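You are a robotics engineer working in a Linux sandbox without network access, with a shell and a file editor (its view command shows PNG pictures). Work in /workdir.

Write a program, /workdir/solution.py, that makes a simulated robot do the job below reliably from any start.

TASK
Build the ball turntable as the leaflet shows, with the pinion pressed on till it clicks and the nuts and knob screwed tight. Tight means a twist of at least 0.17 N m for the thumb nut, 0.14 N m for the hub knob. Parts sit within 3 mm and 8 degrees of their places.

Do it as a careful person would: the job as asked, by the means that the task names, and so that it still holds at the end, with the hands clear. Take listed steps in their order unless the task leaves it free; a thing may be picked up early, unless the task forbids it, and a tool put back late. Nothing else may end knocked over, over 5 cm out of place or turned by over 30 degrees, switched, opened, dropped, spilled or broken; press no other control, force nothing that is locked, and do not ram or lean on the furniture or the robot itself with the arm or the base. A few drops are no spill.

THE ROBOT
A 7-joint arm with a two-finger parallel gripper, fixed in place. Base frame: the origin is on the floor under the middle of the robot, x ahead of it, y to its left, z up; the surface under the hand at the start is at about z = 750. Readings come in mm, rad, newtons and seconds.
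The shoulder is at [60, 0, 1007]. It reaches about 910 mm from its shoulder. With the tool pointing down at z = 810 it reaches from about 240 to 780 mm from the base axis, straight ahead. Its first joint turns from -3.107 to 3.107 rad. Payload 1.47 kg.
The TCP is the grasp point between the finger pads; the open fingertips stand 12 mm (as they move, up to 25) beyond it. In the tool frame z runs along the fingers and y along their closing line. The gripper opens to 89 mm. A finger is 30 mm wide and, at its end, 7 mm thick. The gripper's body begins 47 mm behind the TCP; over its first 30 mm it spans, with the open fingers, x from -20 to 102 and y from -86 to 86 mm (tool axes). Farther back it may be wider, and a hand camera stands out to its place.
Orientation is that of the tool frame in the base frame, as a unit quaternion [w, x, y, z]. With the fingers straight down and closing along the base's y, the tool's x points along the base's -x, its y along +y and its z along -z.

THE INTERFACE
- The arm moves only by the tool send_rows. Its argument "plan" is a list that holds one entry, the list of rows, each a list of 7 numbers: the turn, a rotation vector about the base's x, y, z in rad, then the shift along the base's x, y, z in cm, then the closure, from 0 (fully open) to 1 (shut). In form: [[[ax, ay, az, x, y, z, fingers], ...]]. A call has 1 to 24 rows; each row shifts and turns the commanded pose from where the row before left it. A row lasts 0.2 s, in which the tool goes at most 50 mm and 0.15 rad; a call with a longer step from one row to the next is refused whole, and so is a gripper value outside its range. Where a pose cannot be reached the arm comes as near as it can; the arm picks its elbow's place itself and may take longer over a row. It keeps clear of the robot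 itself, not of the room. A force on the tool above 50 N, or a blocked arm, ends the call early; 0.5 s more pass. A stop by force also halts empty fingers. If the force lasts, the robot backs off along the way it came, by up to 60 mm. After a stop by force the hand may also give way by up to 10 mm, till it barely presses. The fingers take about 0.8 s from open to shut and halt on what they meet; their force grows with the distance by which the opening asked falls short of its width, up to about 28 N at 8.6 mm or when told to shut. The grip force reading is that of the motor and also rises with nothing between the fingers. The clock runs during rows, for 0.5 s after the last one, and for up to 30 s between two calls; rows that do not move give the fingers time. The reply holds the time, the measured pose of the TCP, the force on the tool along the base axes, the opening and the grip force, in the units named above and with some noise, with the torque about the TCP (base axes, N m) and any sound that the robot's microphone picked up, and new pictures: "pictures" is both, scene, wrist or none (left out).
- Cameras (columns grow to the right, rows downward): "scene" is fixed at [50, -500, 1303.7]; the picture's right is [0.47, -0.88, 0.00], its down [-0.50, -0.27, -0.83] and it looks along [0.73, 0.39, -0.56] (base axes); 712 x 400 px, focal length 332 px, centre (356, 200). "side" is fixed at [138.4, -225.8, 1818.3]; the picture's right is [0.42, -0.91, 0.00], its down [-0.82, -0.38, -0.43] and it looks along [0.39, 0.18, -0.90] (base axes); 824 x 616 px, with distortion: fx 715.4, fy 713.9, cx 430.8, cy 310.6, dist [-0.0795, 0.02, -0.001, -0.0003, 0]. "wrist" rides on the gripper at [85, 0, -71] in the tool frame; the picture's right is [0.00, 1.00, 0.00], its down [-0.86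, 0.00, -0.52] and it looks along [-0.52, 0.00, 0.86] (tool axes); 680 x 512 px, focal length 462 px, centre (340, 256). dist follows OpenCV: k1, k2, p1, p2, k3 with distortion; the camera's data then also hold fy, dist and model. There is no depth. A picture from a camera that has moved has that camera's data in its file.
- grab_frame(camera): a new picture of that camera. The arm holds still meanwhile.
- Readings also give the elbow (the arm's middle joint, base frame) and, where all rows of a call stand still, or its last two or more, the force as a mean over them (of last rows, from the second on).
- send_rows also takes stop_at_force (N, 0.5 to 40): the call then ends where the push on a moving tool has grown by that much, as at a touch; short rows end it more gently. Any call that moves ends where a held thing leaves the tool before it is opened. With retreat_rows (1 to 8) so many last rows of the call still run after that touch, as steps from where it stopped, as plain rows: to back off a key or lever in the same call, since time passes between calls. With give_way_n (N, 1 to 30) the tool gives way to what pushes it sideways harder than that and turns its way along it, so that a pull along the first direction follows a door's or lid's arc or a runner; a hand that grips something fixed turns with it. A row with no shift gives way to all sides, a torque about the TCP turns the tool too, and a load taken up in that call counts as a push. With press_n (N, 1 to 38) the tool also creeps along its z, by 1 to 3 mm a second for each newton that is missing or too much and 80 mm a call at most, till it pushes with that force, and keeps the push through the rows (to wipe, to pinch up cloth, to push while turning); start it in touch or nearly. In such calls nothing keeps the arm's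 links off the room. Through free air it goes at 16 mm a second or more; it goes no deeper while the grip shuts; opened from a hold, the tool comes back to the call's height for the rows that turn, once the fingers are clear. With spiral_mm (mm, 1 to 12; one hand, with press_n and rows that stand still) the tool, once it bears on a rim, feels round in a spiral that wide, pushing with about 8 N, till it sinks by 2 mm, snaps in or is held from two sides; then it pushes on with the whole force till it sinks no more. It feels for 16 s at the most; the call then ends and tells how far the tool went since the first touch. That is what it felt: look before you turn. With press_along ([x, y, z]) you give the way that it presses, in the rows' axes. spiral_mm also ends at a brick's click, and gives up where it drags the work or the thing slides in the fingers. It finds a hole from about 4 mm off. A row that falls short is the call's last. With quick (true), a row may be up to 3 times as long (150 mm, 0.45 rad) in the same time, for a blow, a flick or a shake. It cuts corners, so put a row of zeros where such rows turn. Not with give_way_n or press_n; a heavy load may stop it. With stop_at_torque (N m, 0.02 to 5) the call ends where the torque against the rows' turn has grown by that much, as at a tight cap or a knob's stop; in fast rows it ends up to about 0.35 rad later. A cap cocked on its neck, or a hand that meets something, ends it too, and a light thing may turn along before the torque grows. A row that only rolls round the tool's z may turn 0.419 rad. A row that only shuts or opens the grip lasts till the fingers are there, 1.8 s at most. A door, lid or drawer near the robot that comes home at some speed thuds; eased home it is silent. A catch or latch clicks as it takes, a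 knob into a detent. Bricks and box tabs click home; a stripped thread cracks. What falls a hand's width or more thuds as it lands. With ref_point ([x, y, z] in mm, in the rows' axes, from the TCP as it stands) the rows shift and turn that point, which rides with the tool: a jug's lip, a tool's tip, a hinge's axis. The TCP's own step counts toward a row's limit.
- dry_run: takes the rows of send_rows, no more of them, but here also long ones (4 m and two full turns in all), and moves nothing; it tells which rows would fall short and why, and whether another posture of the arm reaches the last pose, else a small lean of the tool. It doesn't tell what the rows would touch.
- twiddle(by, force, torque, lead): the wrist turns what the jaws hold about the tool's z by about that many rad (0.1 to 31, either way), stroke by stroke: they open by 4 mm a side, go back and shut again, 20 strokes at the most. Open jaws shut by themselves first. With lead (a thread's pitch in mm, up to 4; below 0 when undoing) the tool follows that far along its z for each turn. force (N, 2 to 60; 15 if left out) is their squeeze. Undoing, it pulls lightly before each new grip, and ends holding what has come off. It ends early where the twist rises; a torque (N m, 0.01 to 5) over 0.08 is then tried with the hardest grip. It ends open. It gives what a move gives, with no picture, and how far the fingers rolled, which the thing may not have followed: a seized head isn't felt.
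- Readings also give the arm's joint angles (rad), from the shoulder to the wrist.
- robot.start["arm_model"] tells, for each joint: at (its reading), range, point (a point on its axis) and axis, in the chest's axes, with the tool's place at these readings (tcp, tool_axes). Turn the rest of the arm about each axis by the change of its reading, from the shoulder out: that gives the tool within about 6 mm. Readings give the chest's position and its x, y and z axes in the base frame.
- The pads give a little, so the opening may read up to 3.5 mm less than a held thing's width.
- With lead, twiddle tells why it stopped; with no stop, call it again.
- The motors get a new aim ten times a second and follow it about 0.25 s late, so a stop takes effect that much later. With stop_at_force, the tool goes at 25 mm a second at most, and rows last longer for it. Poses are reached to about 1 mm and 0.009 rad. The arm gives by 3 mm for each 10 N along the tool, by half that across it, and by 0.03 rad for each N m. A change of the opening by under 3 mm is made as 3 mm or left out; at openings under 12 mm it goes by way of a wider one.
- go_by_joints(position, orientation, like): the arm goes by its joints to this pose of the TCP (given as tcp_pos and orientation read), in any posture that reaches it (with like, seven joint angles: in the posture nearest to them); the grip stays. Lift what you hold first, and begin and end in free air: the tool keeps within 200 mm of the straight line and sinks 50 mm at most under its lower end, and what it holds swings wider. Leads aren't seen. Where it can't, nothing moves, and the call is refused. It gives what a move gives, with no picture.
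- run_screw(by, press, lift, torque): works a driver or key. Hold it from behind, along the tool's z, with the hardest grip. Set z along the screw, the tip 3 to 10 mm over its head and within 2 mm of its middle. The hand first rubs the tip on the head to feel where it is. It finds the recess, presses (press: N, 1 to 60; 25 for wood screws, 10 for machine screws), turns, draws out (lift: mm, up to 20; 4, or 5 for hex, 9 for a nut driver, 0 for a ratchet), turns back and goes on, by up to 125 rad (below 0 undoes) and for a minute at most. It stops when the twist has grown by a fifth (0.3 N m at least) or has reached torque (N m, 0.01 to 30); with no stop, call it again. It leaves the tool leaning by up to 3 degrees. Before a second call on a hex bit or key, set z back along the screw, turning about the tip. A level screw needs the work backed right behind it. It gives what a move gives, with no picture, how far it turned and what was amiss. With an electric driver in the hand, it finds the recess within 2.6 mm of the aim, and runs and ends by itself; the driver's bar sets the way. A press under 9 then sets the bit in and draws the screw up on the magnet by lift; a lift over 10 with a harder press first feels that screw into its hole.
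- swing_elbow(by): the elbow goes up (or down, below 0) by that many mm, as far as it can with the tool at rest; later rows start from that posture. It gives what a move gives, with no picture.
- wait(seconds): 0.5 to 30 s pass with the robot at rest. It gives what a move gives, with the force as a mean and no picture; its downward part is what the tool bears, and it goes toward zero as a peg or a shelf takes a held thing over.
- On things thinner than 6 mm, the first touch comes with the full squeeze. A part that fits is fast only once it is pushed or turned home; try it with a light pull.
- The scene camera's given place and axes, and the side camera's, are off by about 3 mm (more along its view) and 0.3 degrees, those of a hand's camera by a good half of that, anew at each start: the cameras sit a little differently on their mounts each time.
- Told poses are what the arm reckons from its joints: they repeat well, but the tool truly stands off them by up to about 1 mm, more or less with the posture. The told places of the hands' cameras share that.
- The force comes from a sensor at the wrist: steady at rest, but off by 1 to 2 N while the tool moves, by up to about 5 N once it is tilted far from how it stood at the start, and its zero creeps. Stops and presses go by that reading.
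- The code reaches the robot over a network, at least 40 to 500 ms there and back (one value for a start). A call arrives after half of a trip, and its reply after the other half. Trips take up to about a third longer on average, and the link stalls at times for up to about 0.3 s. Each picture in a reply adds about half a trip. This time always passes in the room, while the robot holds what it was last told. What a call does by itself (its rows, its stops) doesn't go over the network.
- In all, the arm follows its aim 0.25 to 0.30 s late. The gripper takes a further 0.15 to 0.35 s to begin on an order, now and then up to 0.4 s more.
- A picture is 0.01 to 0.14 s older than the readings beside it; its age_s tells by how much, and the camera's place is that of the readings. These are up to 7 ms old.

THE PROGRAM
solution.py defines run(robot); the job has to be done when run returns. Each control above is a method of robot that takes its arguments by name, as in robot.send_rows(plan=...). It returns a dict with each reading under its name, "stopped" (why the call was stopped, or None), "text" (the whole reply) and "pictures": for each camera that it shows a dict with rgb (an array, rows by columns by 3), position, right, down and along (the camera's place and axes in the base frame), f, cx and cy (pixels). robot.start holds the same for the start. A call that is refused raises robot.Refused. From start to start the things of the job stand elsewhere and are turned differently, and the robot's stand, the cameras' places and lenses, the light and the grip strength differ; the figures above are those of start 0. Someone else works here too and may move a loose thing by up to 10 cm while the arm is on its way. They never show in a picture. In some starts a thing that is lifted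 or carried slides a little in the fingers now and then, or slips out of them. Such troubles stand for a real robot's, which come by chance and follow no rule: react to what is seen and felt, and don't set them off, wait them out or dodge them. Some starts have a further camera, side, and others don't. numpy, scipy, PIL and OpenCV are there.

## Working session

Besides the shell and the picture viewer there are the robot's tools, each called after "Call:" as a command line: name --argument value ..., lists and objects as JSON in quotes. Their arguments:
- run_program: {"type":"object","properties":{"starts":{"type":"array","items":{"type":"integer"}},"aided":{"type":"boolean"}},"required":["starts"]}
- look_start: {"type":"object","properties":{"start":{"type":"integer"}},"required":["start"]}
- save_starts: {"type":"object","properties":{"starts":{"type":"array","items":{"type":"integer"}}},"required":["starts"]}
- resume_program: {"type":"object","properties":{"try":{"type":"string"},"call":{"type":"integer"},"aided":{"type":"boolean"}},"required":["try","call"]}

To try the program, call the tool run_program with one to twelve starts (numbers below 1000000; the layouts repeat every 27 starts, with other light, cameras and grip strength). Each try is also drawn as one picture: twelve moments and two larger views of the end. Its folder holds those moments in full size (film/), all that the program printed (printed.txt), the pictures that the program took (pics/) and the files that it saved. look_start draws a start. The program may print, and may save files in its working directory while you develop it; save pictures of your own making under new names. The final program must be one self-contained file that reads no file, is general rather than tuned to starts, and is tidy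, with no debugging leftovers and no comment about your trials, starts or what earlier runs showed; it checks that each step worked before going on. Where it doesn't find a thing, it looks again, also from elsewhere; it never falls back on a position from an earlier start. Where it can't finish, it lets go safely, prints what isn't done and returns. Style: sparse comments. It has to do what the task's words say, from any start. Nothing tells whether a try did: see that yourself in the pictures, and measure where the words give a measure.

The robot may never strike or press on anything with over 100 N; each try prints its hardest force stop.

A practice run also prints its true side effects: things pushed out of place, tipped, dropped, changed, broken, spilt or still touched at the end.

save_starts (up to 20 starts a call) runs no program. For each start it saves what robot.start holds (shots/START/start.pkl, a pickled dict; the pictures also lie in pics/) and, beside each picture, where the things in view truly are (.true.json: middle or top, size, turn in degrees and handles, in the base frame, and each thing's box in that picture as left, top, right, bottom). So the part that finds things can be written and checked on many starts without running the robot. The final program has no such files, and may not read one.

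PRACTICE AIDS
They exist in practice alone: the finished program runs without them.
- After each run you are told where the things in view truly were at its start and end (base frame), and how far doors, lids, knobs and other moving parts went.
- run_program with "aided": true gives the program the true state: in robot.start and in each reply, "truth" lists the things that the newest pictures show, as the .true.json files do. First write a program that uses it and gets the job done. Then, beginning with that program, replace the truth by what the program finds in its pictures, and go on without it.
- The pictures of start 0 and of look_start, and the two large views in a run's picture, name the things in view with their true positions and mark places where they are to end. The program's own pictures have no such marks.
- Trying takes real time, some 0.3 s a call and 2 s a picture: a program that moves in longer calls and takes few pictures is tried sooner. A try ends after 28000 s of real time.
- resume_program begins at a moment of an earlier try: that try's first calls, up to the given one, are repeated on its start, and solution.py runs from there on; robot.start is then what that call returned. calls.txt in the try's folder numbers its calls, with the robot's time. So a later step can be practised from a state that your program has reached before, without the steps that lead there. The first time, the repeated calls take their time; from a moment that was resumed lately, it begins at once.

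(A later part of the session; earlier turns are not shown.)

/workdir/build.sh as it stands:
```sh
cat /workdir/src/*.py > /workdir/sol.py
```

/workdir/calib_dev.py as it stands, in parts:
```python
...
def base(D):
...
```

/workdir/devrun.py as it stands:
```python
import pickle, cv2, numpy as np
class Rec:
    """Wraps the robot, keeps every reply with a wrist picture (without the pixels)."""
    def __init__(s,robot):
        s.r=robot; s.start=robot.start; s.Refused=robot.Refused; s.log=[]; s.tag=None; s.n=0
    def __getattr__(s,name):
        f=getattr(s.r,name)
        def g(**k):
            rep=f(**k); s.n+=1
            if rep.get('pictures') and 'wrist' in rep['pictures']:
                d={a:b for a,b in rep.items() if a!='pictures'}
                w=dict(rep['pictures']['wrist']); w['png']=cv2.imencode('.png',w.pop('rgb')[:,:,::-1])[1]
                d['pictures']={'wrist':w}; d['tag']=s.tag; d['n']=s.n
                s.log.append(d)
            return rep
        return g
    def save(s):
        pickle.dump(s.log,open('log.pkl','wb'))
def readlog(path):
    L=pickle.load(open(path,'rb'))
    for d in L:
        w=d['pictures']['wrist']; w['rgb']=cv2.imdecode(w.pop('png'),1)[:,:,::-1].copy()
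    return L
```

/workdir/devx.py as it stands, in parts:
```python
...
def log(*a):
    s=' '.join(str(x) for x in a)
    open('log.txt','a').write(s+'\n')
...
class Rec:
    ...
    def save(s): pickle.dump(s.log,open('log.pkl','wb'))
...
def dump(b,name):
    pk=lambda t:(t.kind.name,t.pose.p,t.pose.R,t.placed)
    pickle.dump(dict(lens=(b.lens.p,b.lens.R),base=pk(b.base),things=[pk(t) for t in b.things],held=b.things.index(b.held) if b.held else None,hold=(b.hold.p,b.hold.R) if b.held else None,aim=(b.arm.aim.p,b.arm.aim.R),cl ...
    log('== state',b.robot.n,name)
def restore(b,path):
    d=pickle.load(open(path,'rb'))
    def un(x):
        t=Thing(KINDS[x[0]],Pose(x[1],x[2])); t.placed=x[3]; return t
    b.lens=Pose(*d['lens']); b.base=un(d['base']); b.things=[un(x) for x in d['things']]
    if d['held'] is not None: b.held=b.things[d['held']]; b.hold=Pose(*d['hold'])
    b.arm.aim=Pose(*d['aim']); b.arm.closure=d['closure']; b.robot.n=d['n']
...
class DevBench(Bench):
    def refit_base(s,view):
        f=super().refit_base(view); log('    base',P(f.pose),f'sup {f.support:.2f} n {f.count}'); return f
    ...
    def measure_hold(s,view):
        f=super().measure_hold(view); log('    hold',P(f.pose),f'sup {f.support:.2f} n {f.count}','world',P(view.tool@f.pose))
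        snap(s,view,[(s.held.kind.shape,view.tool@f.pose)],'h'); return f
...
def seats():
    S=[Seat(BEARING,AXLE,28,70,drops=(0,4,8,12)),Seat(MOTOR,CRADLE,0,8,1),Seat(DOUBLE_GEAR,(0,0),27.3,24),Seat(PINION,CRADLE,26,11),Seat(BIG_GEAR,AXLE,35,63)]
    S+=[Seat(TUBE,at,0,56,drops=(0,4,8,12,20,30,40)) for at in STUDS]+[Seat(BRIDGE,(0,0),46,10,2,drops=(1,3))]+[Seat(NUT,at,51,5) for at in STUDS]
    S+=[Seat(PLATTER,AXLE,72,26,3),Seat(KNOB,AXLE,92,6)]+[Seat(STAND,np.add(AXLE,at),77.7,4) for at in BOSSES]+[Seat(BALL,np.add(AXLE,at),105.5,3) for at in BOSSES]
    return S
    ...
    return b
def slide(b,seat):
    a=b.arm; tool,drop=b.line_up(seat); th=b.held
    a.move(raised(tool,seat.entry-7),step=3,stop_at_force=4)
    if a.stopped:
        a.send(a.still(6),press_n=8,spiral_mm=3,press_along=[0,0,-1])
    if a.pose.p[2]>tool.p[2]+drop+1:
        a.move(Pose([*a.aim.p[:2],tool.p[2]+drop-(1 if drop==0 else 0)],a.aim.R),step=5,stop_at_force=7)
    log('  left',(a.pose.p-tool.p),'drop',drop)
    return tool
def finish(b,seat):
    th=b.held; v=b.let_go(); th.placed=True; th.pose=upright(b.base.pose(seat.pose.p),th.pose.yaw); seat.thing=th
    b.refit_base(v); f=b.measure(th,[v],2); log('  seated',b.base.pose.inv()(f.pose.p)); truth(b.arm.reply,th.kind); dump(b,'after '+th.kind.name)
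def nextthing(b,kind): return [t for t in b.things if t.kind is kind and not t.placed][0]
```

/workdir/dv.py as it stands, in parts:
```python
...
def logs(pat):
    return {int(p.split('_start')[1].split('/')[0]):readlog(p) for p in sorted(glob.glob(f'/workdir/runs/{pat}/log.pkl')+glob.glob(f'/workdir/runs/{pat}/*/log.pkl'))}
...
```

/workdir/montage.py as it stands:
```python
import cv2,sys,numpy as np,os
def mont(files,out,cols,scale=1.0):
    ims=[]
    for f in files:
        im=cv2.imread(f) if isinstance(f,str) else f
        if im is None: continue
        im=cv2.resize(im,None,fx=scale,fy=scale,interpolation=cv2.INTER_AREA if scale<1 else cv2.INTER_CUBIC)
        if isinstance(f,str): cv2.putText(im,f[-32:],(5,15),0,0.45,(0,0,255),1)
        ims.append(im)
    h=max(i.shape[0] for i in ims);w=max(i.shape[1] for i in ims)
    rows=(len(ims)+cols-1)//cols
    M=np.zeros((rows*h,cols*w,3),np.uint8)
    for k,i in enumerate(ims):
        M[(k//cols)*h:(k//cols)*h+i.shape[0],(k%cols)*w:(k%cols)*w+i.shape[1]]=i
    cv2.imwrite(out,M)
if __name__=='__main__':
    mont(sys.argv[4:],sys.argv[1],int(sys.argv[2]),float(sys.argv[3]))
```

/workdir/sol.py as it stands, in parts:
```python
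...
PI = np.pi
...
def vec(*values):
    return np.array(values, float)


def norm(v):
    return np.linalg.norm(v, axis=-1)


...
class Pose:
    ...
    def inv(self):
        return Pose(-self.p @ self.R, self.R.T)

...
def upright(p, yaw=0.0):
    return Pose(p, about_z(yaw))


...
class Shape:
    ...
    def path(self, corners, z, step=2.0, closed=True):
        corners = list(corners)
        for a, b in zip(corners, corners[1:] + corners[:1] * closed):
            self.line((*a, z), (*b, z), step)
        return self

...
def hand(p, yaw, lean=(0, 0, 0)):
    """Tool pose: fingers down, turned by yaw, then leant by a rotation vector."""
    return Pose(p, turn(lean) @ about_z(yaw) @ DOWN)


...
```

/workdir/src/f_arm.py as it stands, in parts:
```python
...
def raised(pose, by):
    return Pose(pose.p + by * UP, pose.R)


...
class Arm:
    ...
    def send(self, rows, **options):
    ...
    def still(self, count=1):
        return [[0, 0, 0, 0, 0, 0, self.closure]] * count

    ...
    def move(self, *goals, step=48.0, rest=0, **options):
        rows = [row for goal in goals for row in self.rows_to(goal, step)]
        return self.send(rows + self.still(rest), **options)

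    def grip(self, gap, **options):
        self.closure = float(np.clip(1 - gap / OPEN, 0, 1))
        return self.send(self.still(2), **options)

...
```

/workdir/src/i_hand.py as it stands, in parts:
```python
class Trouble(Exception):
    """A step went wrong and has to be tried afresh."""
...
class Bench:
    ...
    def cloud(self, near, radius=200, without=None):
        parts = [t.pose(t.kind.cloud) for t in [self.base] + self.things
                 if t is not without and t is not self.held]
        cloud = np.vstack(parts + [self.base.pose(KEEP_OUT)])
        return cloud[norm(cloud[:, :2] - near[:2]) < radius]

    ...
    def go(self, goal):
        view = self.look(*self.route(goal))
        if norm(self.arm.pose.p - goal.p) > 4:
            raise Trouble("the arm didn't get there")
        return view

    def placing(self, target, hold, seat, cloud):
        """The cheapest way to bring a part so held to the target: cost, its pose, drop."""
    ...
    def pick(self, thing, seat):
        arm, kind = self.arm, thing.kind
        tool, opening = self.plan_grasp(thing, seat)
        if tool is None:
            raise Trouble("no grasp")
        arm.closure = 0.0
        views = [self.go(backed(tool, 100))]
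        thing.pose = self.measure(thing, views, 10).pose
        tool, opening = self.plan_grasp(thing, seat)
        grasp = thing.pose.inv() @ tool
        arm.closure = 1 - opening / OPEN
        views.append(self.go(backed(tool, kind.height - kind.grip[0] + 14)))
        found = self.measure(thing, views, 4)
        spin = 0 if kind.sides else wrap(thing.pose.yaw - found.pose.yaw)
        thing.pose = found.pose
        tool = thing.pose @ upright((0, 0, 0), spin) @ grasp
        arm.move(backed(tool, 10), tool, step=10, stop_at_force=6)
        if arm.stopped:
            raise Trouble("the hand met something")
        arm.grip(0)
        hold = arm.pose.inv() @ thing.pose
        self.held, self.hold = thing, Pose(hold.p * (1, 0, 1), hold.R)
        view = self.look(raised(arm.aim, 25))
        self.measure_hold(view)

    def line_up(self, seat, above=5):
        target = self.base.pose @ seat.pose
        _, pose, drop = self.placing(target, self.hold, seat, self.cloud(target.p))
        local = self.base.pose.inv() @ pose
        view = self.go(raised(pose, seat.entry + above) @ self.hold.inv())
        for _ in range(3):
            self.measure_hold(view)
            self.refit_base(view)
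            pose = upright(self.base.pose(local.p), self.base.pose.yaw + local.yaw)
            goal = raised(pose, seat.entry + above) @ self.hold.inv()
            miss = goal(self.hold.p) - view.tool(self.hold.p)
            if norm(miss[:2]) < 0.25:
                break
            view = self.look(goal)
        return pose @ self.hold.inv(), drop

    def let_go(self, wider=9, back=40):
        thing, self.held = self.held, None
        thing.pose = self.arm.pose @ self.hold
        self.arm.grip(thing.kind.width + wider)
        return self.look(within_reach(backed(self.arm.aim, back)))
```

```bash
cd /workdir && python - <<'E'
s=open('src/f_arm.py').read()
s=s.replace('''    def grip(self''','''    def settle(self, goal, within=0.3):
        """Nudges the aim till the tool truly stands at the goal, seen from above."""
        for _ in range(8):
            miss = goal.p - self.pose.p
            if norm(miss[:2]) < within:
                break
            if norm(self.aim.p + 0.7 * miss - goal.p) > 1.6:
                self.move(goal)
            else:
                self.move(Pose(self.aim.p + 0.7 * miss, goal.R))

    def grip(self''')
open('src/f_arm.py','w').write(s)
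s=open('src/i_hand.py').read()
a=s.index("    def line_up"); b=s.index("    def let_go")
s=s[:a]+'''    def line_up(self, seat, above=4):
        target = self.base.pose @ seat.pose
        _, pose, drop = self.placing(target, self.hold, seat, self.cloud(target.p))
        local = self.base.pose.inv() @ pose
        view = self.go(raised(pose, seat.entry + above) @ self.hold.inv())
        self.measure_hold(view)
        self.refit_base(view)
        pose = upright(self.base.pose(local.p), self.base.pose.yaw + local.yaw)
        tool = pose @ self.hold.inv()
        self.arm.move(raised(tool, seat.entry + above))
        self.arm.settle(raised(tool, seat.entry + above))
        return tool, drop

'''+s[b:]
s=s.replace('''        self.measure_hold(view)

    def line_up''','''        if arm.stopped or abs(arm.gap - kind.width) > 4:
            self.held = None
            raise Trouble("it isn't in the hand")
        self.measure_hold(view)

    def line_up''')
open('src/i_hand.py','w').write(s)
s=open('devx.py').read()
a=s.index("def slide"); b=s.index("def finish")
s=s[:a]+'''def down(a,z,**k): a.move(Pose([*a.aim.p[:2],z],a.aim.R),**k)
def slide(b,seat):
    a=b.arm; tool,drop=b.line_up(seat); th=b.held; log('  miss',a.pose.p-tool.p)
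    down(a,tool.p[2]+max(seat.entry-7,drop-1),step=3,stop_at_force=4)
    if a.stopped and a.pose.p[2]>tool.p[2]+drop+1.5:
        a.send(a.still(6),press_n=8,spiral_mm=3,press_along=[0,0,-1])
    if a.pose.p[2]>tool.p[2]+drop+1:
        down(a,tool.p[2]+drop-(1 if drop==0 else 0),step=5,stop_at_force=7)
    log('  left',(a.pose.p-tool.p),'drop',drop)
    return tool
def take(b,seat):
    th=nextthing(b,seat.kind)
    for k in range(3):
        try: b.pick(th,seat); dump(b,'picked'); return
        except Trouble as e: log('TROUBLE',e); b.arm.grip(88); b.arm.move(raised(b.arm.aim,40))
    raise Exception('no pick')
'''+s[b:]
open('devx.py','w').write(s)
E
sh build.sh; cat > solution.py <<'E'
import sys; sys.path.insert(0,'/workdir')
from devx import *
def run(robot):
    robot=Rec(robot)
    try:
        b=DevBench(robot); restore(b,'/workdir/runs/008_start0/state_026.pkl'); a=b.arm; S=seats()
        for seat in S[1:3]:
            take(b,seat); slide(b,seat); finish(b,seat)
        seat=S[3]; take(b,seat)
        tool,drop=b.line_up(seat); log('tool',tool.p)
        down(a,tool.p[2]-4,step=1,stop_at_force=5)
        a.send(a.still(10),press_n=10,press_along=[0,0,-1],pictures='wrist')
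        a.send(a.still(10),press_n=20,press_along=[0,0,-1],pictures='wrist')
        a.send(a.still(10),press_n=32,press_along=[0,0,-1],pictures='wrist')
        finish(b,seat)
        for seat in S[4:8]:
            take(b,seat); slide(b,seat); finish(b,seat)
    except Exception: log(traceback.format_exc())
    robot.save()
E
```

```text
(no output)
```

Call:
resume_program --try "runs/008_start0" --call 26 --aided true

```text
start 0: the program ran to its end; ended at 331 s after 142 calls; force stops 0; side effects: none; picture: runs/010_start0/film.png
truly, at the start (base frame, mm): pancake stepper middle [395.0, 332.0, 768.0], turned 64.0 degrees; double gear middle [556.0, 279.0, 765.0], turned -17.0 degrees; ball bearing middle [568.0, 215.0, 767.0], turned -90.0 degrees; big gear middle [658.0, 158.0, 774.0], turned -90.0 degrees; spacer tube middle [685.0, 280.0, 779.0], turned -90.0 degrees; spacer tube middle [501.0, 77.0, 779.0], turned 43.0 degrees; bridge plate middle [538.0, 155.0, 767.0], turned 0.0 degrees; round platter middle [640.0, -212.0, 766.0], turned -90.0 degrees; ball stand middle [695.0, -332.0, 771.0], turned -90.0 degrees; practice ball middle [459.0, -102.0, 776.0], turned -44.0 degrees; ball stand middle [611.0, -339.0, 771.0], turned 176.0 degrees; practice ball middle [409.0, -408.0, 770.0], turned 13.0 degrees; ball stand middle [550.0, -346.0, 771.0], turned -36.0 degrees; practice ball middle [502.0, -275.0, 776.0], turned -154.0 degrees; thumb nut middle [682.0, 30.0, 762.0], turned -90.0 degrees; thumb nut middle [682.0, -25.0, 762.0], turned -90.0 degrees
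truly, at the end (base frame, mm): pancake stepper middle [581.0, 24.0, 786.0], turned -90.0 degrees; double gear middle [580.0, -13.0, 804.0], turned -48.0 degrees; ball bearing middle [580.0, -60.0, 799.0], turned -134.0 degrees; big gear middle [580.0, -59.0, 821.0], turned -120.0 degrees; spacer tube middle [538.0, -13.0, 791.0], turned -135.0 degrees; spacer tube middle [622.0, -13.0, 791.0], turned 135.0 degrees; bridge plate middle [581.0, -14.0, 816.0], turned 0.0 degrees; round platter middle [640.0, -212.0, 766.0], turned -90.0 degrees; ball stand middle [695.0, -332.0, 771.0], turned -90.0 degrees; practice ball middle [459.0, -102.0, 776.0], turned -44.0 degrees; ball stand middle [611.0, -339.0, 771.0], turned 176.0 degrees; practice ball middle [409.0, -408.0, 770.0], turned 13.0 degrees; ball stand middle [550.0, -346.0, 771.0], turned -36.0 degrees; practice ball middle [502.0, -275.0, 776.0], turned -154.0 degrees; thumb nut middle [682.0, 30.0, 762.0], turned -90.0 degrees; thumb nut middle [682.0, -25.0, 762.0], turned -90.0 degrees
```

```bash
cd /workdir && cat > show.sh <<'E'
d=${2:-$(ls -d runs/* | tail -1)}
cat $d/log.txt | sed -e "s/send_rows //; s/{'pictures': 'wrist'}/pic/; s/mean force: \[[^]]*\]//; s/ M \[[^]]*\]//; s/the force on the tool changed by as much as was asked.*/force/; s/stopped in //; s/'stop_at_force'/saf/; s/  */ /g" | tail -n +${1:-1} | cut -c1-260
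E
sh show.sh
```

```text
 #27 24 t=63 [394.1 332.6 916.6] F [0. 0.3 0.5] gap 88.8 g 0.1 
 #28 3 pic t=64 [394.8 331.8 886.7] F [-0.3 0.4 0.3] gap 88.8 g 0.0 
 meas motor [395.91 334.9 749.96] r[-0.38 0.43] yaw 154.2 sup 0.99 n 210
 #29 6 pic t=67 [395.6 335.7 828. ] F [0. 0.3 0.3] gap 60.0 g 0.0 
 meas motor [396.17 334.99 749.75] r[0.13 0.3 ] yaw 154.2 sup 0.92 n 420
 #30 5 {saf: 6} t=69 [395.8 335.2 786.7] F [-0.1 0.7 0.5] gap 60.0 g 0.1 
 #31 2 t=72 [395.8 335.2 786.6] F [-0.1 0.5 0.2] gap 42.0 g 27.1 
 #32 3 pic t=73 [395.9 335.5 811.8] F [0. 0.6 0.4] gap 28.0 g 1.7 STOP row 3: the held thing left the tool; cp is now the measured one 
TROUBLE it isn't in the hand
 #33 2 t=75 [395.8 335.4 811.7] F [0.1 0.7 0.4] gap 87.6 g 0.0 
 #34 1 t=76 [395.1 334.9 851.3] F [-0.1 0.4 0. ] gap 87.6 g 0.1 
 #35 5 pic t=78 [396.9 335. 886.7] F [0. 0.4 0.3] gap 87.6 g 0.1 
 meas motor [397.09 338.79 749.9 ] r[-0.22 0.56] yaw 150.8 sup 0.99 n 210
 #36 6 pic t=80 [397.6 339.1 827.9] F [-0.3 0.4 0.3] gap 59.6 g 0.0 
 meas motor [397.24 338.77 749.92] r[0.16 0.34] yaw 150.8 sup 0.94 n 420
 #37 5 {saf: 6} t=83 [397.6 338.3 786.6] F [0.3 0.4 0.3] gap 59.6 g 0.0 
 #38 2 t=85 [397.3 338.5 786.5] F [-0.3 0.3 0.5] gap 42.0 g 27.5 
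 #39 3 pic t=86 [397.2 338.4 811.4] F [-0.1 0.5 -1.4] gap 42.0 g 27.7 
 hold [-0.32 -0. 36.35] r[ 0.01 -0.05] yaw -90.1 sup 0.81 n 170 world [397.12 338.75 775.05] r[0.14 0.34] yaw 151.0
== state 39 picked
 #40 24 t=92 [551.1 70. 875.6] F [-0.3 0.5 -1.2] gap 42.0 g 28.2 
 #41 8 pic t=94 [578.7 21.3 815.6] F [ 0. 0.2 -1.4] gap 42.0 g 27.5 
 hold [ 0.01 0.02 36.29] r[ 0.03 -0.78] yaw -90.2 sup 0.16 n 170 world [578.63 21.54 779.31] r[-0.42 0.18] yaw -0.2
 base [579.52 -13.4 767.84] r[0.21 0.08] yaw 0.1 sup 0.68 n 184
 #42 1 t=95 [579.9 21.2 816.4] F [ 0.1 0.8 -1.2] gap 42.0 g 27.6 
 #43 1 t=96 [578.9 20.6 815.9] F [-0.1 0.7 -1.5] gap 42.0 g 27.9 
 #44 1 t=97 [578.9 20.5 816.5] F [-0.2 0.6 -1.6] gap 42.0 g 28.1 
 #45 1 t=98 [580.5 20.1 816. ] F [ 0. 0.4 -1.6] gap 42.0 g 27.9 
 #46 1 t=99 [578.9 20.7 816.2] F [-0.2 0.2 -1.2] gap 42.0 g 28.4 
 #47 1 t=100 [579. 20.6 816.2] F [-0.2 0.1 -1.1] gap 42.0 g 28.1 
 #48 1 t=101 [579.9 21.1 816.8] F [-0.3 0.3 -1.5] gap 42.0 g 28.3 
 #49 1 t=102 [579.3 19.5 815.9] F [-0.4 0.4 -1.7] gap 42.0 g 27.3 
 #50 1 t=102 [579.8 21.5 816.6] F [-0.1 0.4 -1.6] gap 42.0 g 27.6 
 miss [ 0.4 0.9 12.34]
 #51 4 {saf: 4} t=104 [579.8 20.6 808.1] F [-0.2 0.6 0.4] gap 42.0 g 28.0 STOP row 4: force
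 #52 6 {'press_n': 8, 'spiral_mm': 3, 'press_along': [0, 0, -1]} t=122 [578.1 20. 808.4] F [2.8 2.1 7.7] gap 42.0 g 27.8 | the tool went since the first touch: [-1.8, -0.4, 0.2]
 #53 2 {saf: 7} t=123 [578.5 20. 807.7] F [0.5 0.1 1.3] gap 42.0 g 28.0 STOP row 2: force
 left [-0.9 -0.6 3.44] drop 0
 #54 2 t=125 [578.5 20. 807.7] F [-0.1 0.6 0.4] gap 51.6 g 0.0 
 #55 3 pic t=126 [578. 20.1 847.2] F [-0.2 0.6 0.3] gap 51.6 g 0.1 
 base [579.45 -13.71 767.19] r[0.14 0.09] yaw 0.1 sup 0.89 n 301
 meas motor [578.81 20.38 768.01] r[ 0.22 -0.02] yaw 0.1 sup 0.96 n 210
 seated [-0.6 34.09 0.74]
 TRUTH pancake stepper [579.0, 24.0, 786.0] [768.0, 805.0] tilt 0 yaw -90.0
== state 55 after motor
 #56 23 pic t=132 [556.7 278.2 889. ] F [-0.2 0.5 0.6] gap 88.4 g 0.0 
 meas double gear [555.54 278.96 756.1 ] r[0.15 0.16] yaw -16.5 sup 0.99 n 204
 #57 24 pic t=138 [557.1 278.4 813.5] F [-0.2 0.4 0.3] gap 38.4 g 0.0 
 meas double gear [555.8 278.75 756.68] r[0.36 0.14] yaw -16.5 sup 0.98 n 406
 #58 4 {saf: 6} t=140 [557.1 278.3 789.8] F [0. 0.3 0.3] gap 38.4 g 0.0 
 #59 2 t=142 [557.1 277.9 789.8] F [-0.1 0.6 1.2] gap 19.6 g 28.5 
 #60 3 pic t=143 [557. 277.9 814.7] F [ 0.1 0.5 -0.1] gap 19.6 g 27.9 
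 hold [-0.01 0.04 33.09] r[-0.26 -0.17] yaw -74.6 sup 0.86 n 114 world [556.85 278.22 781.62] r[0.38 0.07] yaw -16.8
== state 60 picked
 #61 14 pic t=147 [580.6 -14.7 854.9] F [-0.2 0.4 0.3] gap 19.6 g 27.8 
 hold [ 0.05 0.06 33.06] r[-0.34 -0.08] yaw -74.6 sup 0.88 n 113 world [580.56 -14.39 821.84] r[ 0.27 -0.05] yaw -44.8
 base [579.13 -13.52 767.78] r[0.1 0.08] yaw 0.1 sup 0.92 n 306
 #62 1 t=148 [580.8 -14.6 856.1] F [0. 0.5 0.1] gap 19.6 g 27.9 
 #63 1 t=148 [579.6 -14.2 855.9] F [0.1 0.4 0.1] gap 19.6 g 27.2 
 #64 1 t=149 [580.8 -14.8 855.8] F [-0.3 0.6 -0.2] gap 19.6 g 27.2 
 #65 1 t=150 [579.4 -14.4 855.8] F [-0.2 0.7 0. ] gap 19.6 g 27.6 
 #66 1 t=151 [581.2 -14.6 855.8] F [-0.2 0.7 0.3] gap 19.6 g 28.5 
 #67 1 t=152 [579.3 -13.7 856.9] F [-0.1 0.7 0.3] gap 19.6 g 27.7 
 miss [ 0.06 0.02 28.76]
 #68 4 {saf: 4} t=154 [579.3 -13.5 844.7] F [-0.1 0.1 -0.3] gap 19.6 g 28.0 
 #69 4 {saf: 7} t=155 [579.7 -13.7 828.5] F [-0.9 0.1 2.5] gap 19.6 g 28.1 
 left [0.46 0.02 0.36] drop 0
 #70 2 t=156 [579.6 -13.7 827. ] F [0.1 0.4 0.1] gap 28.8 g 0.0 
 #71 3 pic t=158 [579.7 -14.1 867.2] F [-0.4 0.5 0.2] gap 28.8 g 0.0 
 base [579.26 -13.52 767.87] r[0.08 0.07] yaw 0.1 sup 0.96 n 310
 meas double gear [579.52 -13.53 795.05] r[0.17 0.06] yaw -44.5 sup 0.95 n 193
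 seated [ 0.23 0.02 27.18]
 TRUTH double gear [580.0, -13.0, 804.0] [795.0, 813.0] tilt 0 yaw -45.0
== state 71 after double gear
 #72 10 pic t=162 [464.8 209.8 884.5] F [-0.1 0.6 0. ] gap 88.8 g 0.1 
 meas pinion [465.36 204.95 755.91] r[ 0.16 -0. ] yaw 4.3 sup 1.00 n 76
 #73 6 pic t=165 [464.7 210.7 809.3] F [-0.6 0.5 0.3] gap 37.6 g 0.1 
 meas pinion [465.24 204.81 755.54] r[0.6 0.12] yaw 4.3 sup 0.97 n 152
 #74 3 {saf: 6} t=167 [464.6 210.7 783.9] F [-0.2 0.7 0.4] gap 37.6 g 0.0 
 #75 2 t=169 [464.5 210.6 784. ] F [-0.6 0.2 0.7] gap 20.0 g 27.8 
 #76 3 pic t=170 [464.3 210. 808.7] F [ 0. 0.6 -0.3] gap 20.0 g 27.8 
 hold [-5.95 0.02 28.47] r[0. 0.25] yaw -75.8 sup 0.98 n 59 world [466.21 204.66 780.17] r[0.79 0.24] yaw 5.1
== state 76 picked
 #77 9 pic t=173 [580.7 26.4 837.1] F [-0.1 0.3 0. ] gap 20.0 g 28.2 
 hold [-5.99 -0.01 28.54] r[-0. 0.42] yaw -75.9 sup 0.97 n 59 world [580.62 20.44 808.56] r[0.47 0.01] yaw -14.8
 base [579.34 -13.72 767.65] r[0.08 0.1 ] yaw 0.0 sup 0.83 n 151
 #78 1 t=174 [580.7 26.6 837. ] F [-0.1 0.5 0.1] gap 20.0 g 27.9 
 #79 1 t=175 [580.6 26.6 837. ] F [0. 0.5 0. ] gap 20.0 g 27.4 
 #80 1 t=176 [580.6 26.6 837. ] F [-0.1 0.5 0.1] gap 20.0 g 27.7 
 #81 1 t=176 [580.6 26.6 836.9] F [-0.1 0.5 -0.1] gap 20.0 g 28.0 
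 #82 1 t=177 [580.6 26.6 836.9] F [-0.1 0.5 0.1] gap 20.0 g 27.8 
 #83 1 t=178 [580.6 26.6 837. ] F [-0.1 0.6 0. ] gap 20.0 g 27.6 
 #84 1 t=179 [580.6 26.6 837. ] F [-0.1 0.5 0. ] gap 20.0 g 27.5 
 #85 1 t=180 [580.6 26.6 837. ] F [-0.2 0.6 0.1] gap 20.0 g 28.1 
 #86 1 t=181 [580.6 26.6 837. ] F [-0.1 0.6 0. ] gap 20.0 g 28.1 
tool [579.45 26.94 822.19]
 #87 19 {saf: 5} t=183 [580.8 26.9 832.8] F [0. 0.5 0.5] gap 20.0 g 28.0 STOP row 6: force
 #88 10 {'press_n': 10, 'press_along': [0, 0, -1], 'pictures': 'wrist'} t=186 [582.3 26.7 832.3] F [-2. 0.7 7.3] gap 19.6 g 28.1 
 #89 10 {'press_n': 20, 'press_along': [0, 0, -1], 'pictures': 'wrist'} t=188 [583.3 27. 822.1] F [-5. -0.6 15.9] gap 19.6 g 27.7 
 #90 10 {'press_n': 32, 'press_along': [0, 0, -1], 'pictures': 'wrist'} t=191 [584.1 27.2 817.6] F [-10.1 1.3 28.9] gap 19.2 g 27.9 
 #91 2 t=194 [583.2 27.3 818. ] F [0.2 0.4 0.2] gap 29.2 g 0.0 
 #92 3 pic t=195 [580.8 26.4 839.7] F [-0.2 0.6 -0.3] gap 29.2 g 0.0 
 base [579.41 -13.82 767.6 ] r[0.1 0.11] yaw 0.0 sup 0.87 n 162
 meas pinion [579.37 22.32 793.7 ] r[ 0.15 -0.27] yaw -15.3 sup 0.38 n 76
 seated [-0.07 36.18 26.03]
== state 92 after pinion
 #93 9 pic t=198 [658.2 158.7 900. ] F [-0.2 0.4 0.4] gap 88.8 g 0.1 
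 meas big gear [657.65 158. 755.95] r[0.19 0.12] yaw -89.9 sup 0.95 n 299
 #94 6 pic t=201 [657.6 158.5 831.9] F [0. 0.2 0.3] gap 37.6 g 0.0 
 meas big gear [657.66 158.02 756.58] r[0.4 0.09] yaw -89.9 sup 0.87 n 579
 #95 5 {saf: 6} t=203 [658.1 158.5 800.5] F [-0.1 0.6 0.1] gap 37.6 g 0.1 
 #96 2 t=205 [658. 158.5 800.6] F [-0.4 0.5 0.5] gap 20.0 g 28.3 
 #97 3 pic t=206 [657.9 158.6 826.1] F [-0.1 0.2 -0.4] gap 20.0 g 27.7 
 hold [-1.66 0.15 44.55] r[-0.36 -0.26] yaw 0.3 sup 0.98 n 172 world [657.66 157.34 781.54] r[0.27 0.15] yaw -90.0
== state 97 picked
 #98 11 pic t=209 [580.1 -59. 913.1] F [ 0. 0.7 -0.2] gap 20.0 g 28.0 
 hold [-1.73 0.18 44.6 ] r[-0.36 -0.36] yaw 0.3 sup 0.99 n 172 world [579.18 -60.02 868.49] r[0.24 0.15] yaw -119.7
 base [579.51 -13.05 767.58] r[0.12 0.07] yaw 0.1 sup 0.92 n 250
 #99 1 t=210 [580.6 -57.5 913. ] F [0. 0.7 0. ] gap 20.0 g 27.8 
 #100 1 t=211 [580. -59.2 914.3] F [-0.6 0.9 -0.1] gap 20.0 g 28.4 
 #101 1 t=212 [580.5 -57.3 913.9] F [-0.5 0.6 -0.5] gap 20.0 g 27.6 
 #102 1 t=213 [581.3 -58.6 914.7] F [-0.2 0.5 -0.5] gap 20.0 g 28.0 
 #103 1 t=214 [580.1 -58.8 914.3] F [-0.1 0.6 -0.5] gap 20.0 g 27.4 
 #104 1 t=215 [580.1 -58.7 914.2] F [-0.1 0.6 -0.3] gap 20.0 g 27.3 
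 #105 1 t=216 [580.9 -58.2 913.9] F [0.2 0.5 0. ] gap 20.0 g 27.5 
 #106 1 t=216 [579.5 -57.8 913.8] F [-0.3 0.5 -0.4] gap 20.0 g 28.3 
 #107 1 t=217 [581. -58.1 913.6] F [ 0.1 0.6 -0.1] gap 20.0 g 28.3 
 miss [ 0.57 0.27 66.5 ]
 #108 4 {saf: 4} t=219 [580.8 -58.7 902.6] F [-0.1 0. -0.3] gap 20.0 g 28.0 
 #109 12 {saf: 7} t=222 [580.7 -59.2 847.3] F [-1.4 -0.8 0.7] gap 20.0 g 28.0 STOP row 12: force
 left [ 0.27 -0.83 0.2 ] drop 0
 #110 2 t=224 [581.2 -58.4 847.4] F [-0.6 0.3 0.2] gap 28.8 g 0.1 
 #111 3 pic t=225 [581. -59.2 887.1] F [-0.3 0.4 0.3] gap 28.8 g 0.0 
 base [579.41 -13.43 767.61] r[0.13 0.05] yaw 0.1 sup 0.88 n 280
 meas big gear [579.4 -59.87 802.57] r[ 0.1 -0.01] yaw -119.7 sup 0.92 n 240
 seated [ -0.13 -46.36 35.07]
 TRUTH big gear [580.0, -59.0, 821.0] [803.0, 840.0] tilt 0 yaw -120.0
== state 111 after big gear
 #112 12 pic t=230 [684.9 273.3 914.2] F [-0.1 0.7 0.2] gap 88.8 g 0.0 
 meas spacer tube [684.87 279.66 755.93] r[0.02 0.13] yaw -90.0 sup 0.74 n 109
 #113 11 pic t=236 [679.8 275.8 841.7] F [0. 0.4 0.3] gap 30.0 g 0.0 
 meas spacer tube [684.87 279.66 756.4 ] r[0.07 0.12] yaw -90.0 sup 0.73 n 218
 #114 3 {saf: 6} t=238 [679.9 275.5 814.8] F [-0.1 0.7 0.1] gap 30.0 g 0.0 
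 #115 2 t=240 [679.9 275.4 814.8] F [-0.2 0.6 0. ] gap 12.0 g 27.8 
 #116 3 pic t=241 [680.1 275.7 840.1] F [ 0. 0.6 -0.1] gap 12.0 g 27.9 
 hold [ 6.51 0.32 58.27] r[-0.33 0.41] yaw -45.0 sup 0.86 n 76 world [684.63 280.25 781.82] r[ 0.24 -0.22] yaw -90.1
== state 116 picked
 #117 12 pic t=244 [531.5 -13.2 886.1] F [0. 0.8 0.1] gap 12.0 g 27.6 
 hold [ 6.78 0.42 58.26] r[-0.54 0.51] yaw -44.8 sup 0.96 n 78 world [537.56 -13.17 827.76] r[-0.11 0.19] yaw -135.1
 base [579.47 -13.32 767.79] r[0.08 0.02] yaw 0.0 sup 0.81 n 225
 #118 1 t=245 [531.6 -13.1 886.2] F [0.1 0.8 0. ] gap 12.0 g 27.6 
 #119 1 t=246 [531.6 -13.1 886.2] F [0.1 0.7 0. ] gap 12.0 g 28.2 
 #120 1 t=247 [530.8 -13.5 885.9] F [0.1 0.3 0.2] gap 12.0 g 27.6 
 #121 1 t=248 [530.9 -13.5 885.9] F [0.1 0.4 0.2] gap 12.0 g 28.0 
 #122 1 t=249 [530.9 -13.5 886. ] F [0.1 0.3 0.2] gap 12.0 g 28.4 
 #123 1 t=250 [532. -12.8 886. ] F [-0.1 0.6 0.1] gap 12.0 g 28.5 
 #124 1 t=251 [530.8 -13.3 887.1] F [0.1 0.6 0. ] gap 12.0 g 27.0 
 #125 1 t=252 [530.8 -13.3 885.6] F [-0.2 0.7 0.1] gap 12.0 g 27.6 
 #126 1 t=252 [532.6 -13.9 885.8] F [-0.1 0.6 0.3] gap 12.0 g 27.9 
 miss [ 1.39 -0.39 59.67]
 #127 4 {saf: 4} t=254 [531.7 -14. 874.8] F [-0.1 0.2 0.3] gap 12.0 g 28.0 
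 #128 10 {saf: 7} t=257 [531.7 -14. 826.6] F [-1.1 0.7 2.3] gap 12.0 g 27.5 
 left [ 0.49 -0.49 0.47] drop 0
 #129 2 t=258 [531.9 -13.9 825.6] F [-0.3 0.4 0. ] gap 20.8 g 0.1 
 #130 3 pic t=259 [531.9 -14. 865.3] F [-0.2 0.2 0.2] gap 20.8 g 0.1 
 base [579.52 -13.34 767.69] r[0.07 0.04] yaw 0.0 sup 0.81 n 160
 meas spacer tube [537.85 -13.65 767.92] r[ 0.04 -0.02] yaw -135.1 sup 0.77 n 95
 seated [-41.67 -0.28 0.2 ]
 TRUTH spacer tube [538.0, -13.0, 791.0] [768.0, 814.0] tilt 0 yaw -135.0
 TRUTH spacer tube [501.0, 77.0, 779.0] [756.0, 802.0] tilt 0 yaw 43.0
== state 130 after spacer tube
 #131 17 pic t=266 [501.3 70.8 914.3] F [0.4 0.5 0. ] gap 88.4 g 0.0 
 meas spacer tube [500.21 77.18 755.89] r[-0.06 0.24] yaw 43.0 sup 0.84 n 109
 #132 6 pic t=272 [500.6 71.1 840.9] F [0.1 0.7 0.2] gap 29.6 g 0.1 
 meas spacer tube [500.33 77.32 755.09] r[-0.09 0.19] yaw 43.0 sup 0.83 n 218
 #133 4 {saf: 6} t=274 [500. 71.5 813.1] F [-0.1 0.2 0.4] gap 29.6 g 0.0 
 #134 2 t=276 [500.1 71.6 813.1] F [0.1 0.3 0.5] gap 12.0 g 27.5 
 #135 3 pic t=277 [500.7 71.4 838.5] F [-0.3 0.3 0. ] gap 12.0 g 28.2 
 hold [-5.87 -0.12 57.98] r[0.2 0.13] yaw 44.7 sup 0.93 n 74 world [500.82 77.18 780.51] r[-0.22 0.03] yaw 43.1
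== state 135 picked
 #136 17 pic t=281 [627.1 -12.6 885.9] F [-0.2 0.6 0.1] gap 12.0 g 28.1 
 hold [-5.7 -0.17 57.9 ] r[0.27 0.29] yaw 44.7 sup 0.86 n 74 world [621.28 -12.33 828.02] r[ 0.33 -0.17] yaw 135.0
 base [580.07 -13.4 767.94] r[0.14 0.07] yaw 0.1 sup 0.79 n 243
 #137 1 t=282 [628.1 -12.2 886.2] F [-0.5 0.5 0.3] gap 12.0 g 27.5 
 #138 1 t=283 [628.7 -13. 886. ] F [-0.1 0.6 0.2] gap 12.0 g 27.8 
 #139 1 t=284 [627.7 -13.7 885.4] F [0. 0.8 0. ] gap 12.0 g 27.8 
 #140 1 t=285 [627.7 -13.6 885.4] F [0. 0.8 0.1] gap 12.0 g 27.8 
 #141 1 t=286 [628.5 -13. 885.8] F [0. 0.6 0. ] gap 12.0 g 27.5 
 #142 1 t=287 [628.4 -13.1 885.8] F [-0.1 0.7 0. ] gap 12.0 g 27.3 
 #143 1 t=288 [628.4 -13.1 885.8] F [0.1 0.8 0. ] gap 12.0 g 27.8 
 #144 1 t=288 [627.5 -13.4 885.3] F [-0.3 0.7 0.1] gap 12.0 g 27.5 
 #145 1 t=289 [628.7 -13. 886.7] F [ 0. 0.5 -0.2] gap 12.0 g 28.1 
 miss [ 0.64 0.22 60.94]
 #146 4 {saf: 4} t=291 [627.9 -13.5 880.7] F [-0.1 0.4 0.2] gap 12.0 g 28.4 STOP row 4: force
 #147 6 {'press_n': 8, 'spiral_mm': 3, 'press_along': [0, 0, -1]} t=303 [626.3 -13.9 824.9] F [0.6 0.1 0.5] gap 12.0 g 27.6 STOP row 6: it sank and bears again, or is held from two sides; cp is now the measured one | the tool went since the first touch: [-1.0,
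 left [-1.76 -0.68 -0.86] drop 0
 #148 2 t=304 [626.2 -13.9 824.9] F [0.4 0.2 0.4] gap 20.8 g 0.1 
 #149 3 pic t=305 [625. -14.1 865.5] F [-0.5 0.4 0.4] gap 20.8 g 0.1 
 base [580.15 -13.64 768.1 ] r[0.14 0.09] yaw 0.2 sup 0.79 n 188
 meas spacer tube [621.62 -13.55 768.22] r[ 0.08 -0.14] yaw 135.3 sup 0.88 n 84
 seated [41.47 -0.03 0.18]
 TRUTH spacer tube [538.0, -13.0, 791.0] [768.0, 814.0] tilt 0 yaw -135.0
 TRUTH spacer tube [622.0, -13.0, 791.0] [768.0, 814.0] tilt 0 yaw 135.0
== state 149 after spacer tube
 #150 9 pic t=308 [512.1 155. 889.4] F [-0.2 0.6 0.6] gap 88.8 g 0.0 
 meas bridge [537.84 155.07 765.11] r[-0.02 -0.04] yaw 0.0 sup 1.00 n 160
 #151 6 pic t=311 [511.8 154.7 810. ] F [0.1 0.6 0.3] gap 41.6 g 0.1 
 meas bridge [537.63 154.67 765.2 ] r[-0.28 -0.09] yaw -0.0 sup 0.76 n 326
 #152 2 {saf: 6} t=313 [511.6 154.4 789.1] F [0.2 0.4 0.3] gap 41.6 g 0.1 
 #153 2 t=314 [512. 154.5 790.4] F [0.5 0. 2.6] gap 24.0 g 28.0 
 #154 3 pic t=315 [511.5 154.4 814.7] F [ 0. 0.3 -0.1] gap 24.0 g 28.1 
 hold [26.22 -0.17 25.3 ] r[-0.17 0.11] yaw 179.6 sup 1.00 n 128 world [537.73 154.44 789.41] r[-0.28 -0.13] yaw 0.2
== state 154 picked
 #155 9 pic t=318 [554.4 -14.5 853.6] F [ 0. 0.6 -0.1] gap 24.0 g 27.7 
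 hold [26.4 -0.18 25.05] r[-0.17 0.22] yaw 179.6 sup 0.91 n 128 world [580.72 -14.5 828.47] r[ 0.02 -0.04] yaw -0.2
 base [579.88 -13.75 768. ] r[0.03 0.05] yaw 0.1 sup 0.72 n 125
 #156 1 t=319 [552.7 -13.9 853.7] F [0.3 0.6 0.2] gap 24.0 g 28.1 
 #157 1 t=320 [554.3 -14.3 853.5] F [ 0.1 0.3 -0.2] gap 24.0 g 28.3 
 #158 1 t=321 [553.7 -13.3 852.4] F [0.3 0.3 0.1] gap 24.0 g 28.1 
 #159 1 t=322 [553.3 -15. 853.4] F [0. 0.2 0.1] gap 24.0 g 27.9 
 #160 1 t=322 [553.7 -13.2 853.4] F [0. 0.6 0.2] gap 24.0 g 27.9 
 #161 1 t=323 [553.6 -13.4 853.5] F [-0.1 0.7 0.3] gap 24.0 g 28.3 
 #162 1 t=324 [553.3 -14.7 852.3] F [0. 0.4 0.2] gap 24.0 g 27.7 
 #163 1 t=325 [553.8 -12.9 853.4] F [0. 0.4 0. ] gap 24.0 g 28.1 
 #164 1 t=326 [553.3 -14.6 853.4] F [0. 0.7 0.3] gap 24.0 g 28.2 
 miss [-0.32 -0.69 14.25]
 #165 4 {saf: 4} t=328 [553.3 -14. 842.5] F [0.1 0.4 0.2] gap 24.0 g 27.4 
 #166 1 {saf: 7} t=328 [553.2 -14. 840.4] F [0.2 0.3 0. ] gap 24.0 g 28.2 
 left [-0.42 -0.09 1.25] drop 1
 #167 2 t=330 [553.6 -14.2 840.4] F [-0.1 0.3 0.5] gap 33.2 g 0.1 
 #168 3 pic t=331 [553.6 -15. 879.9] F [-0.2 0.4 0.4] gap 33.2 g 0.0 
 base [579.82 -13.56 768.05] r[-0.02 0.03] yaw 0.1 sup 0.88 n 152
 meas bridge [580.21 -13.92 814.23] r[ 0.06 -0.3 ] yaw -0.2 sup 0.96 n 144
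 seated [ 0.36 -0.38 46.18]
 TRUTH bridge plate [581.0, -14.0, 816.0] [814.0, 819.0] tilt 0 yaw 0.0
== state 168 after bridge
```

```bash
cd /workdir && python -c "
from dv import *
np.set_printoptions(linewidth=200,suppress=True)
L=logs('010_start0')[0]
D={d['n']:d for d in L}
mont([D[n]['pictures']['wrist']['rgb'][100:,130:550,::-1] for n in (39,41,55,77,88,89,90,92,168)],'pics/m1.png',3,1.2)
for d in L[:14]: print(d['n'],np.array(d['joint angles']))
print(D[90]['text'])"
```

```text
28 [ 0.991  0.108 -0.215  2.157  0.031  0.881  2.78 ]
29 [ 0.979  0.229 -0.197  2.192  0.072  0.737  2.756]
32 [ 0.972  0.258 -0.19   2.211  0.084  0.679  2.744]
35 [ 0.976  0.119 -0.199  2.145  0.037  0.883  2.777]
36 [ 0.967  0.239 -0.185  2.178  0.077  0.74   2.808]
39 [ 0.965  0.267 -0.182  2.197  0.082  0.686  2.805]
41 [ 0.257  0.375 -0.227  2.028  0.131  0.752 -1.616]
55 [ 0.229  0.302 -0.201  2.033  0.086  0.794 -1.595]
56 [ 0.833  0.429 -0.375  1.733  0.18   1.014  1.471]
57 [ 0.485  0.515  0.028  1.805 -0.016  0.824 -1.026]
60 [ 0.473  0.511  0.038  1.805 -0.012  0.826 -1.033]
61 [ 0.169  0.311 -0.215  1.99   0.098  0.852 -1.157]
71 [ 0.168  0.288 -0.209  1.983  0.082  0.881 -1.143]
72 [ 0.412  0.058  0.066  2.225 -0.005  0.855 -1.354]
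time: 191.1
tcp_pos: [584.1, 27.2, 817.6]
orientation: [0.005, 0.712, 0.702, -0.002]
ft_force: [-10.1, 1.3, 28.9]
mean force: [-9.72, 0.55, 28.86]
moment: [-0.19, 0.51, -0.05]
finger_gap: 19.2
grasp_force: 27.9
joint angles: [0.185, 0.382, -0.138, 2.005, 0.063, 0.756, -1.545]
elbow: [216.1, 21.8, 1259.1]
joints allow a turn about the tool's z of: [5.236, -2.269]
chest position: [-0.7, -0.1, 1006.9]
chest axes: [[1.0, 0.0, 0.0008], [0.0, 1.0, 0.0], [-0.0008, 0.0, 1.0]]
```

View /workdir/pics/m1.png

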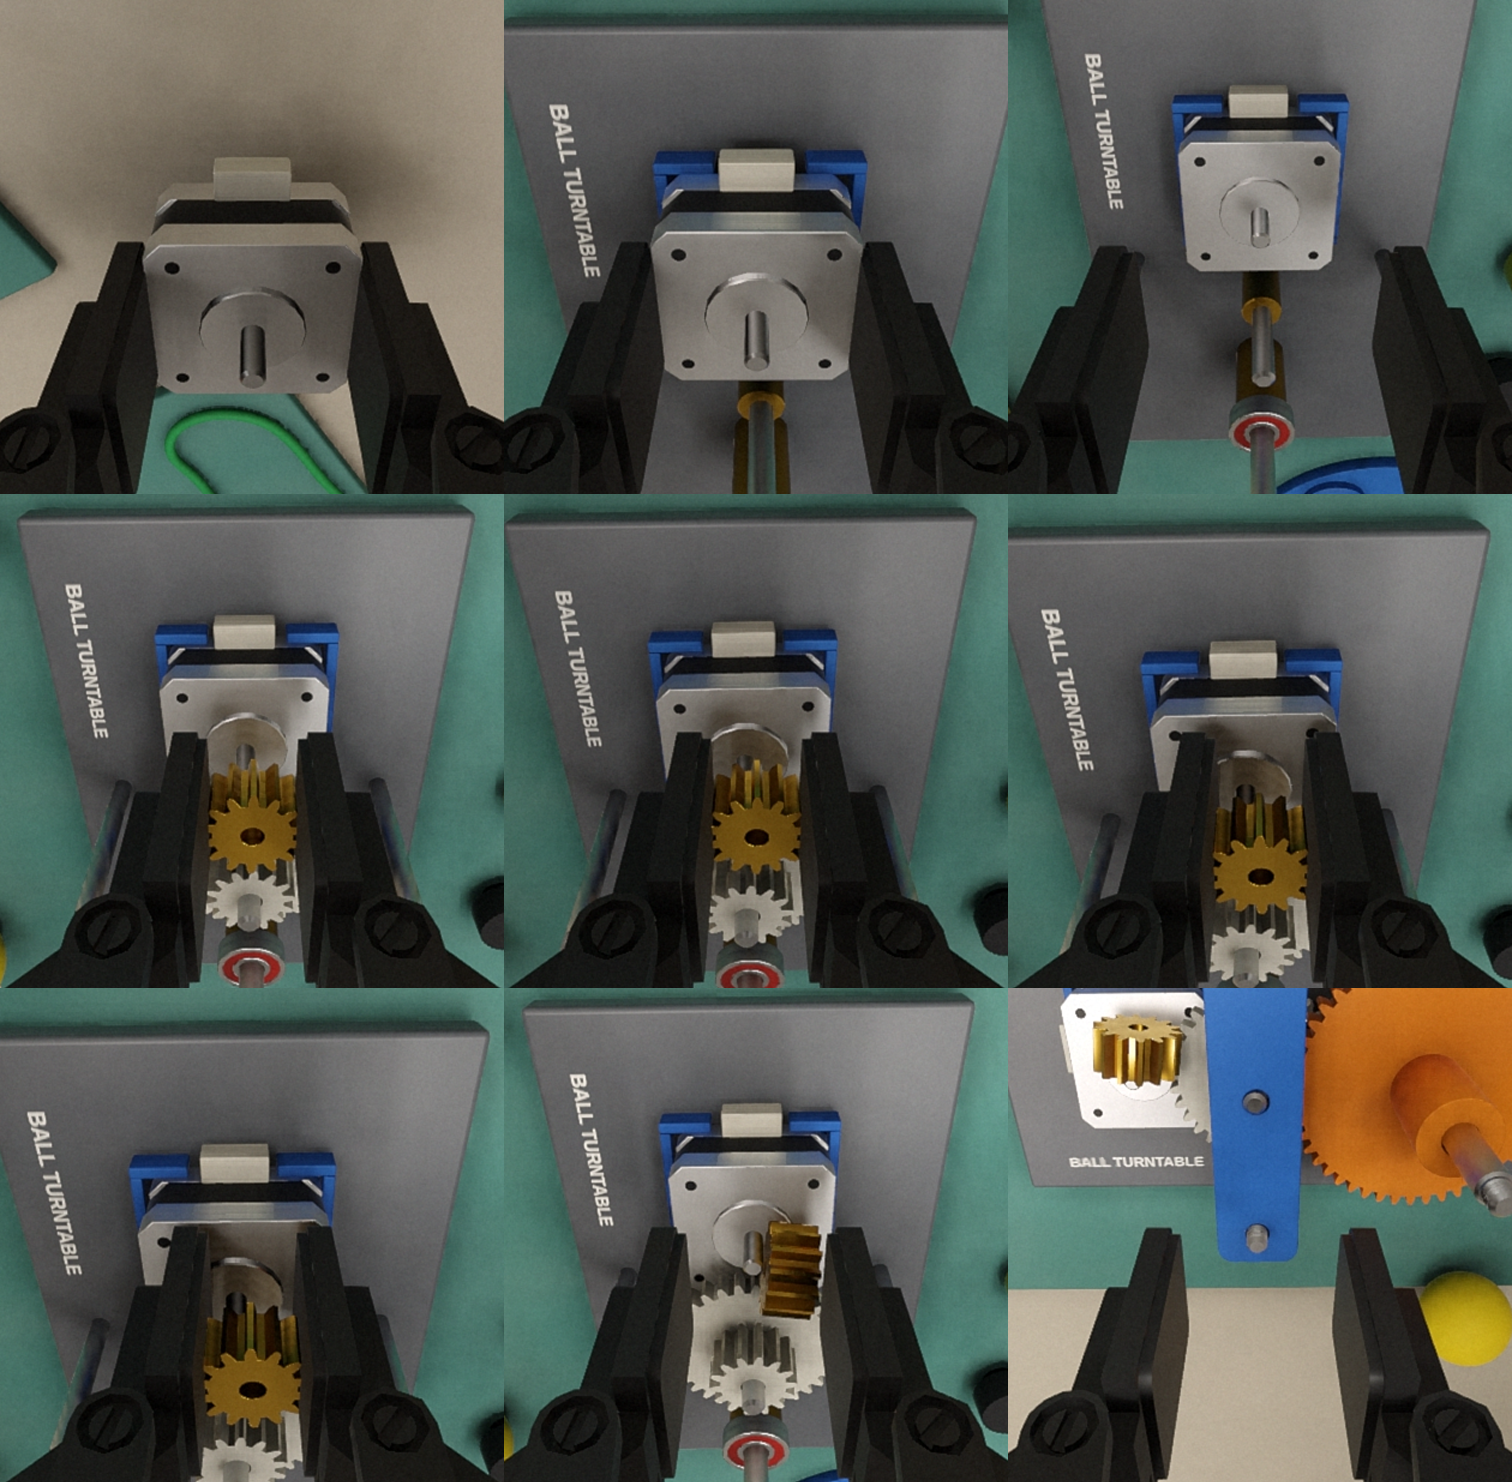

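```bash
cd /workdir && cat > solution.py <<'E'
import sys; sys.path.insert(0,'/workdir')
from devx import *
def run(robot):
    robot=Rec(robot)
    try:
        b=DevBench(robot); restore(b,'/workdir/runs/008_start0/state_026.pkl'); a=b.arm
        p0=vec(580,20,900); a.move(hand(p0,-PI/2),rest=2); R=[]
        def t(d,tag,*pre,**k):
            a.move(*[hand(p0+q,-PI/2) for q in pre],hand(p0+d,-PI/2),**k); R.append((tag,np.array(d),a.pose.p-p0-d,np.array(a.reply['joint angles'])))
        for x in list(np.arange(0,4,.25))+list(np.arange(4,-.1,-.25)): t(vec(x,0,0),'x')
        for y in list(np.arange(0,3,.25))+list(np.arange(3,-.1,-.25)): t(vec(0,y,0),'y')
        rng=np.random.default_rng(0)
        for k in range(10): t(vec(0,0,0),'jump',vec(*rng.uniform(-8,8,2),8),rest=2)
        for k in range(6): t(vec(0,0,0),'same',vec(6,6,8),rest=2)
        for k in range(6): t(vec(0,0,0),'vert',vec(0,0,12),rest=2)
        for k in range(6): t(vec(0,0,0),'slow',vec(6,6,8),step=1,rest=2)
        for z in range(0,-14,-1): t(vec(0,0,z),'z')
        pickle.dump(R,open('R.pkl','wb'))
    except Exception: log(traceback.format_exc())
E
```

```text
(no output)
```

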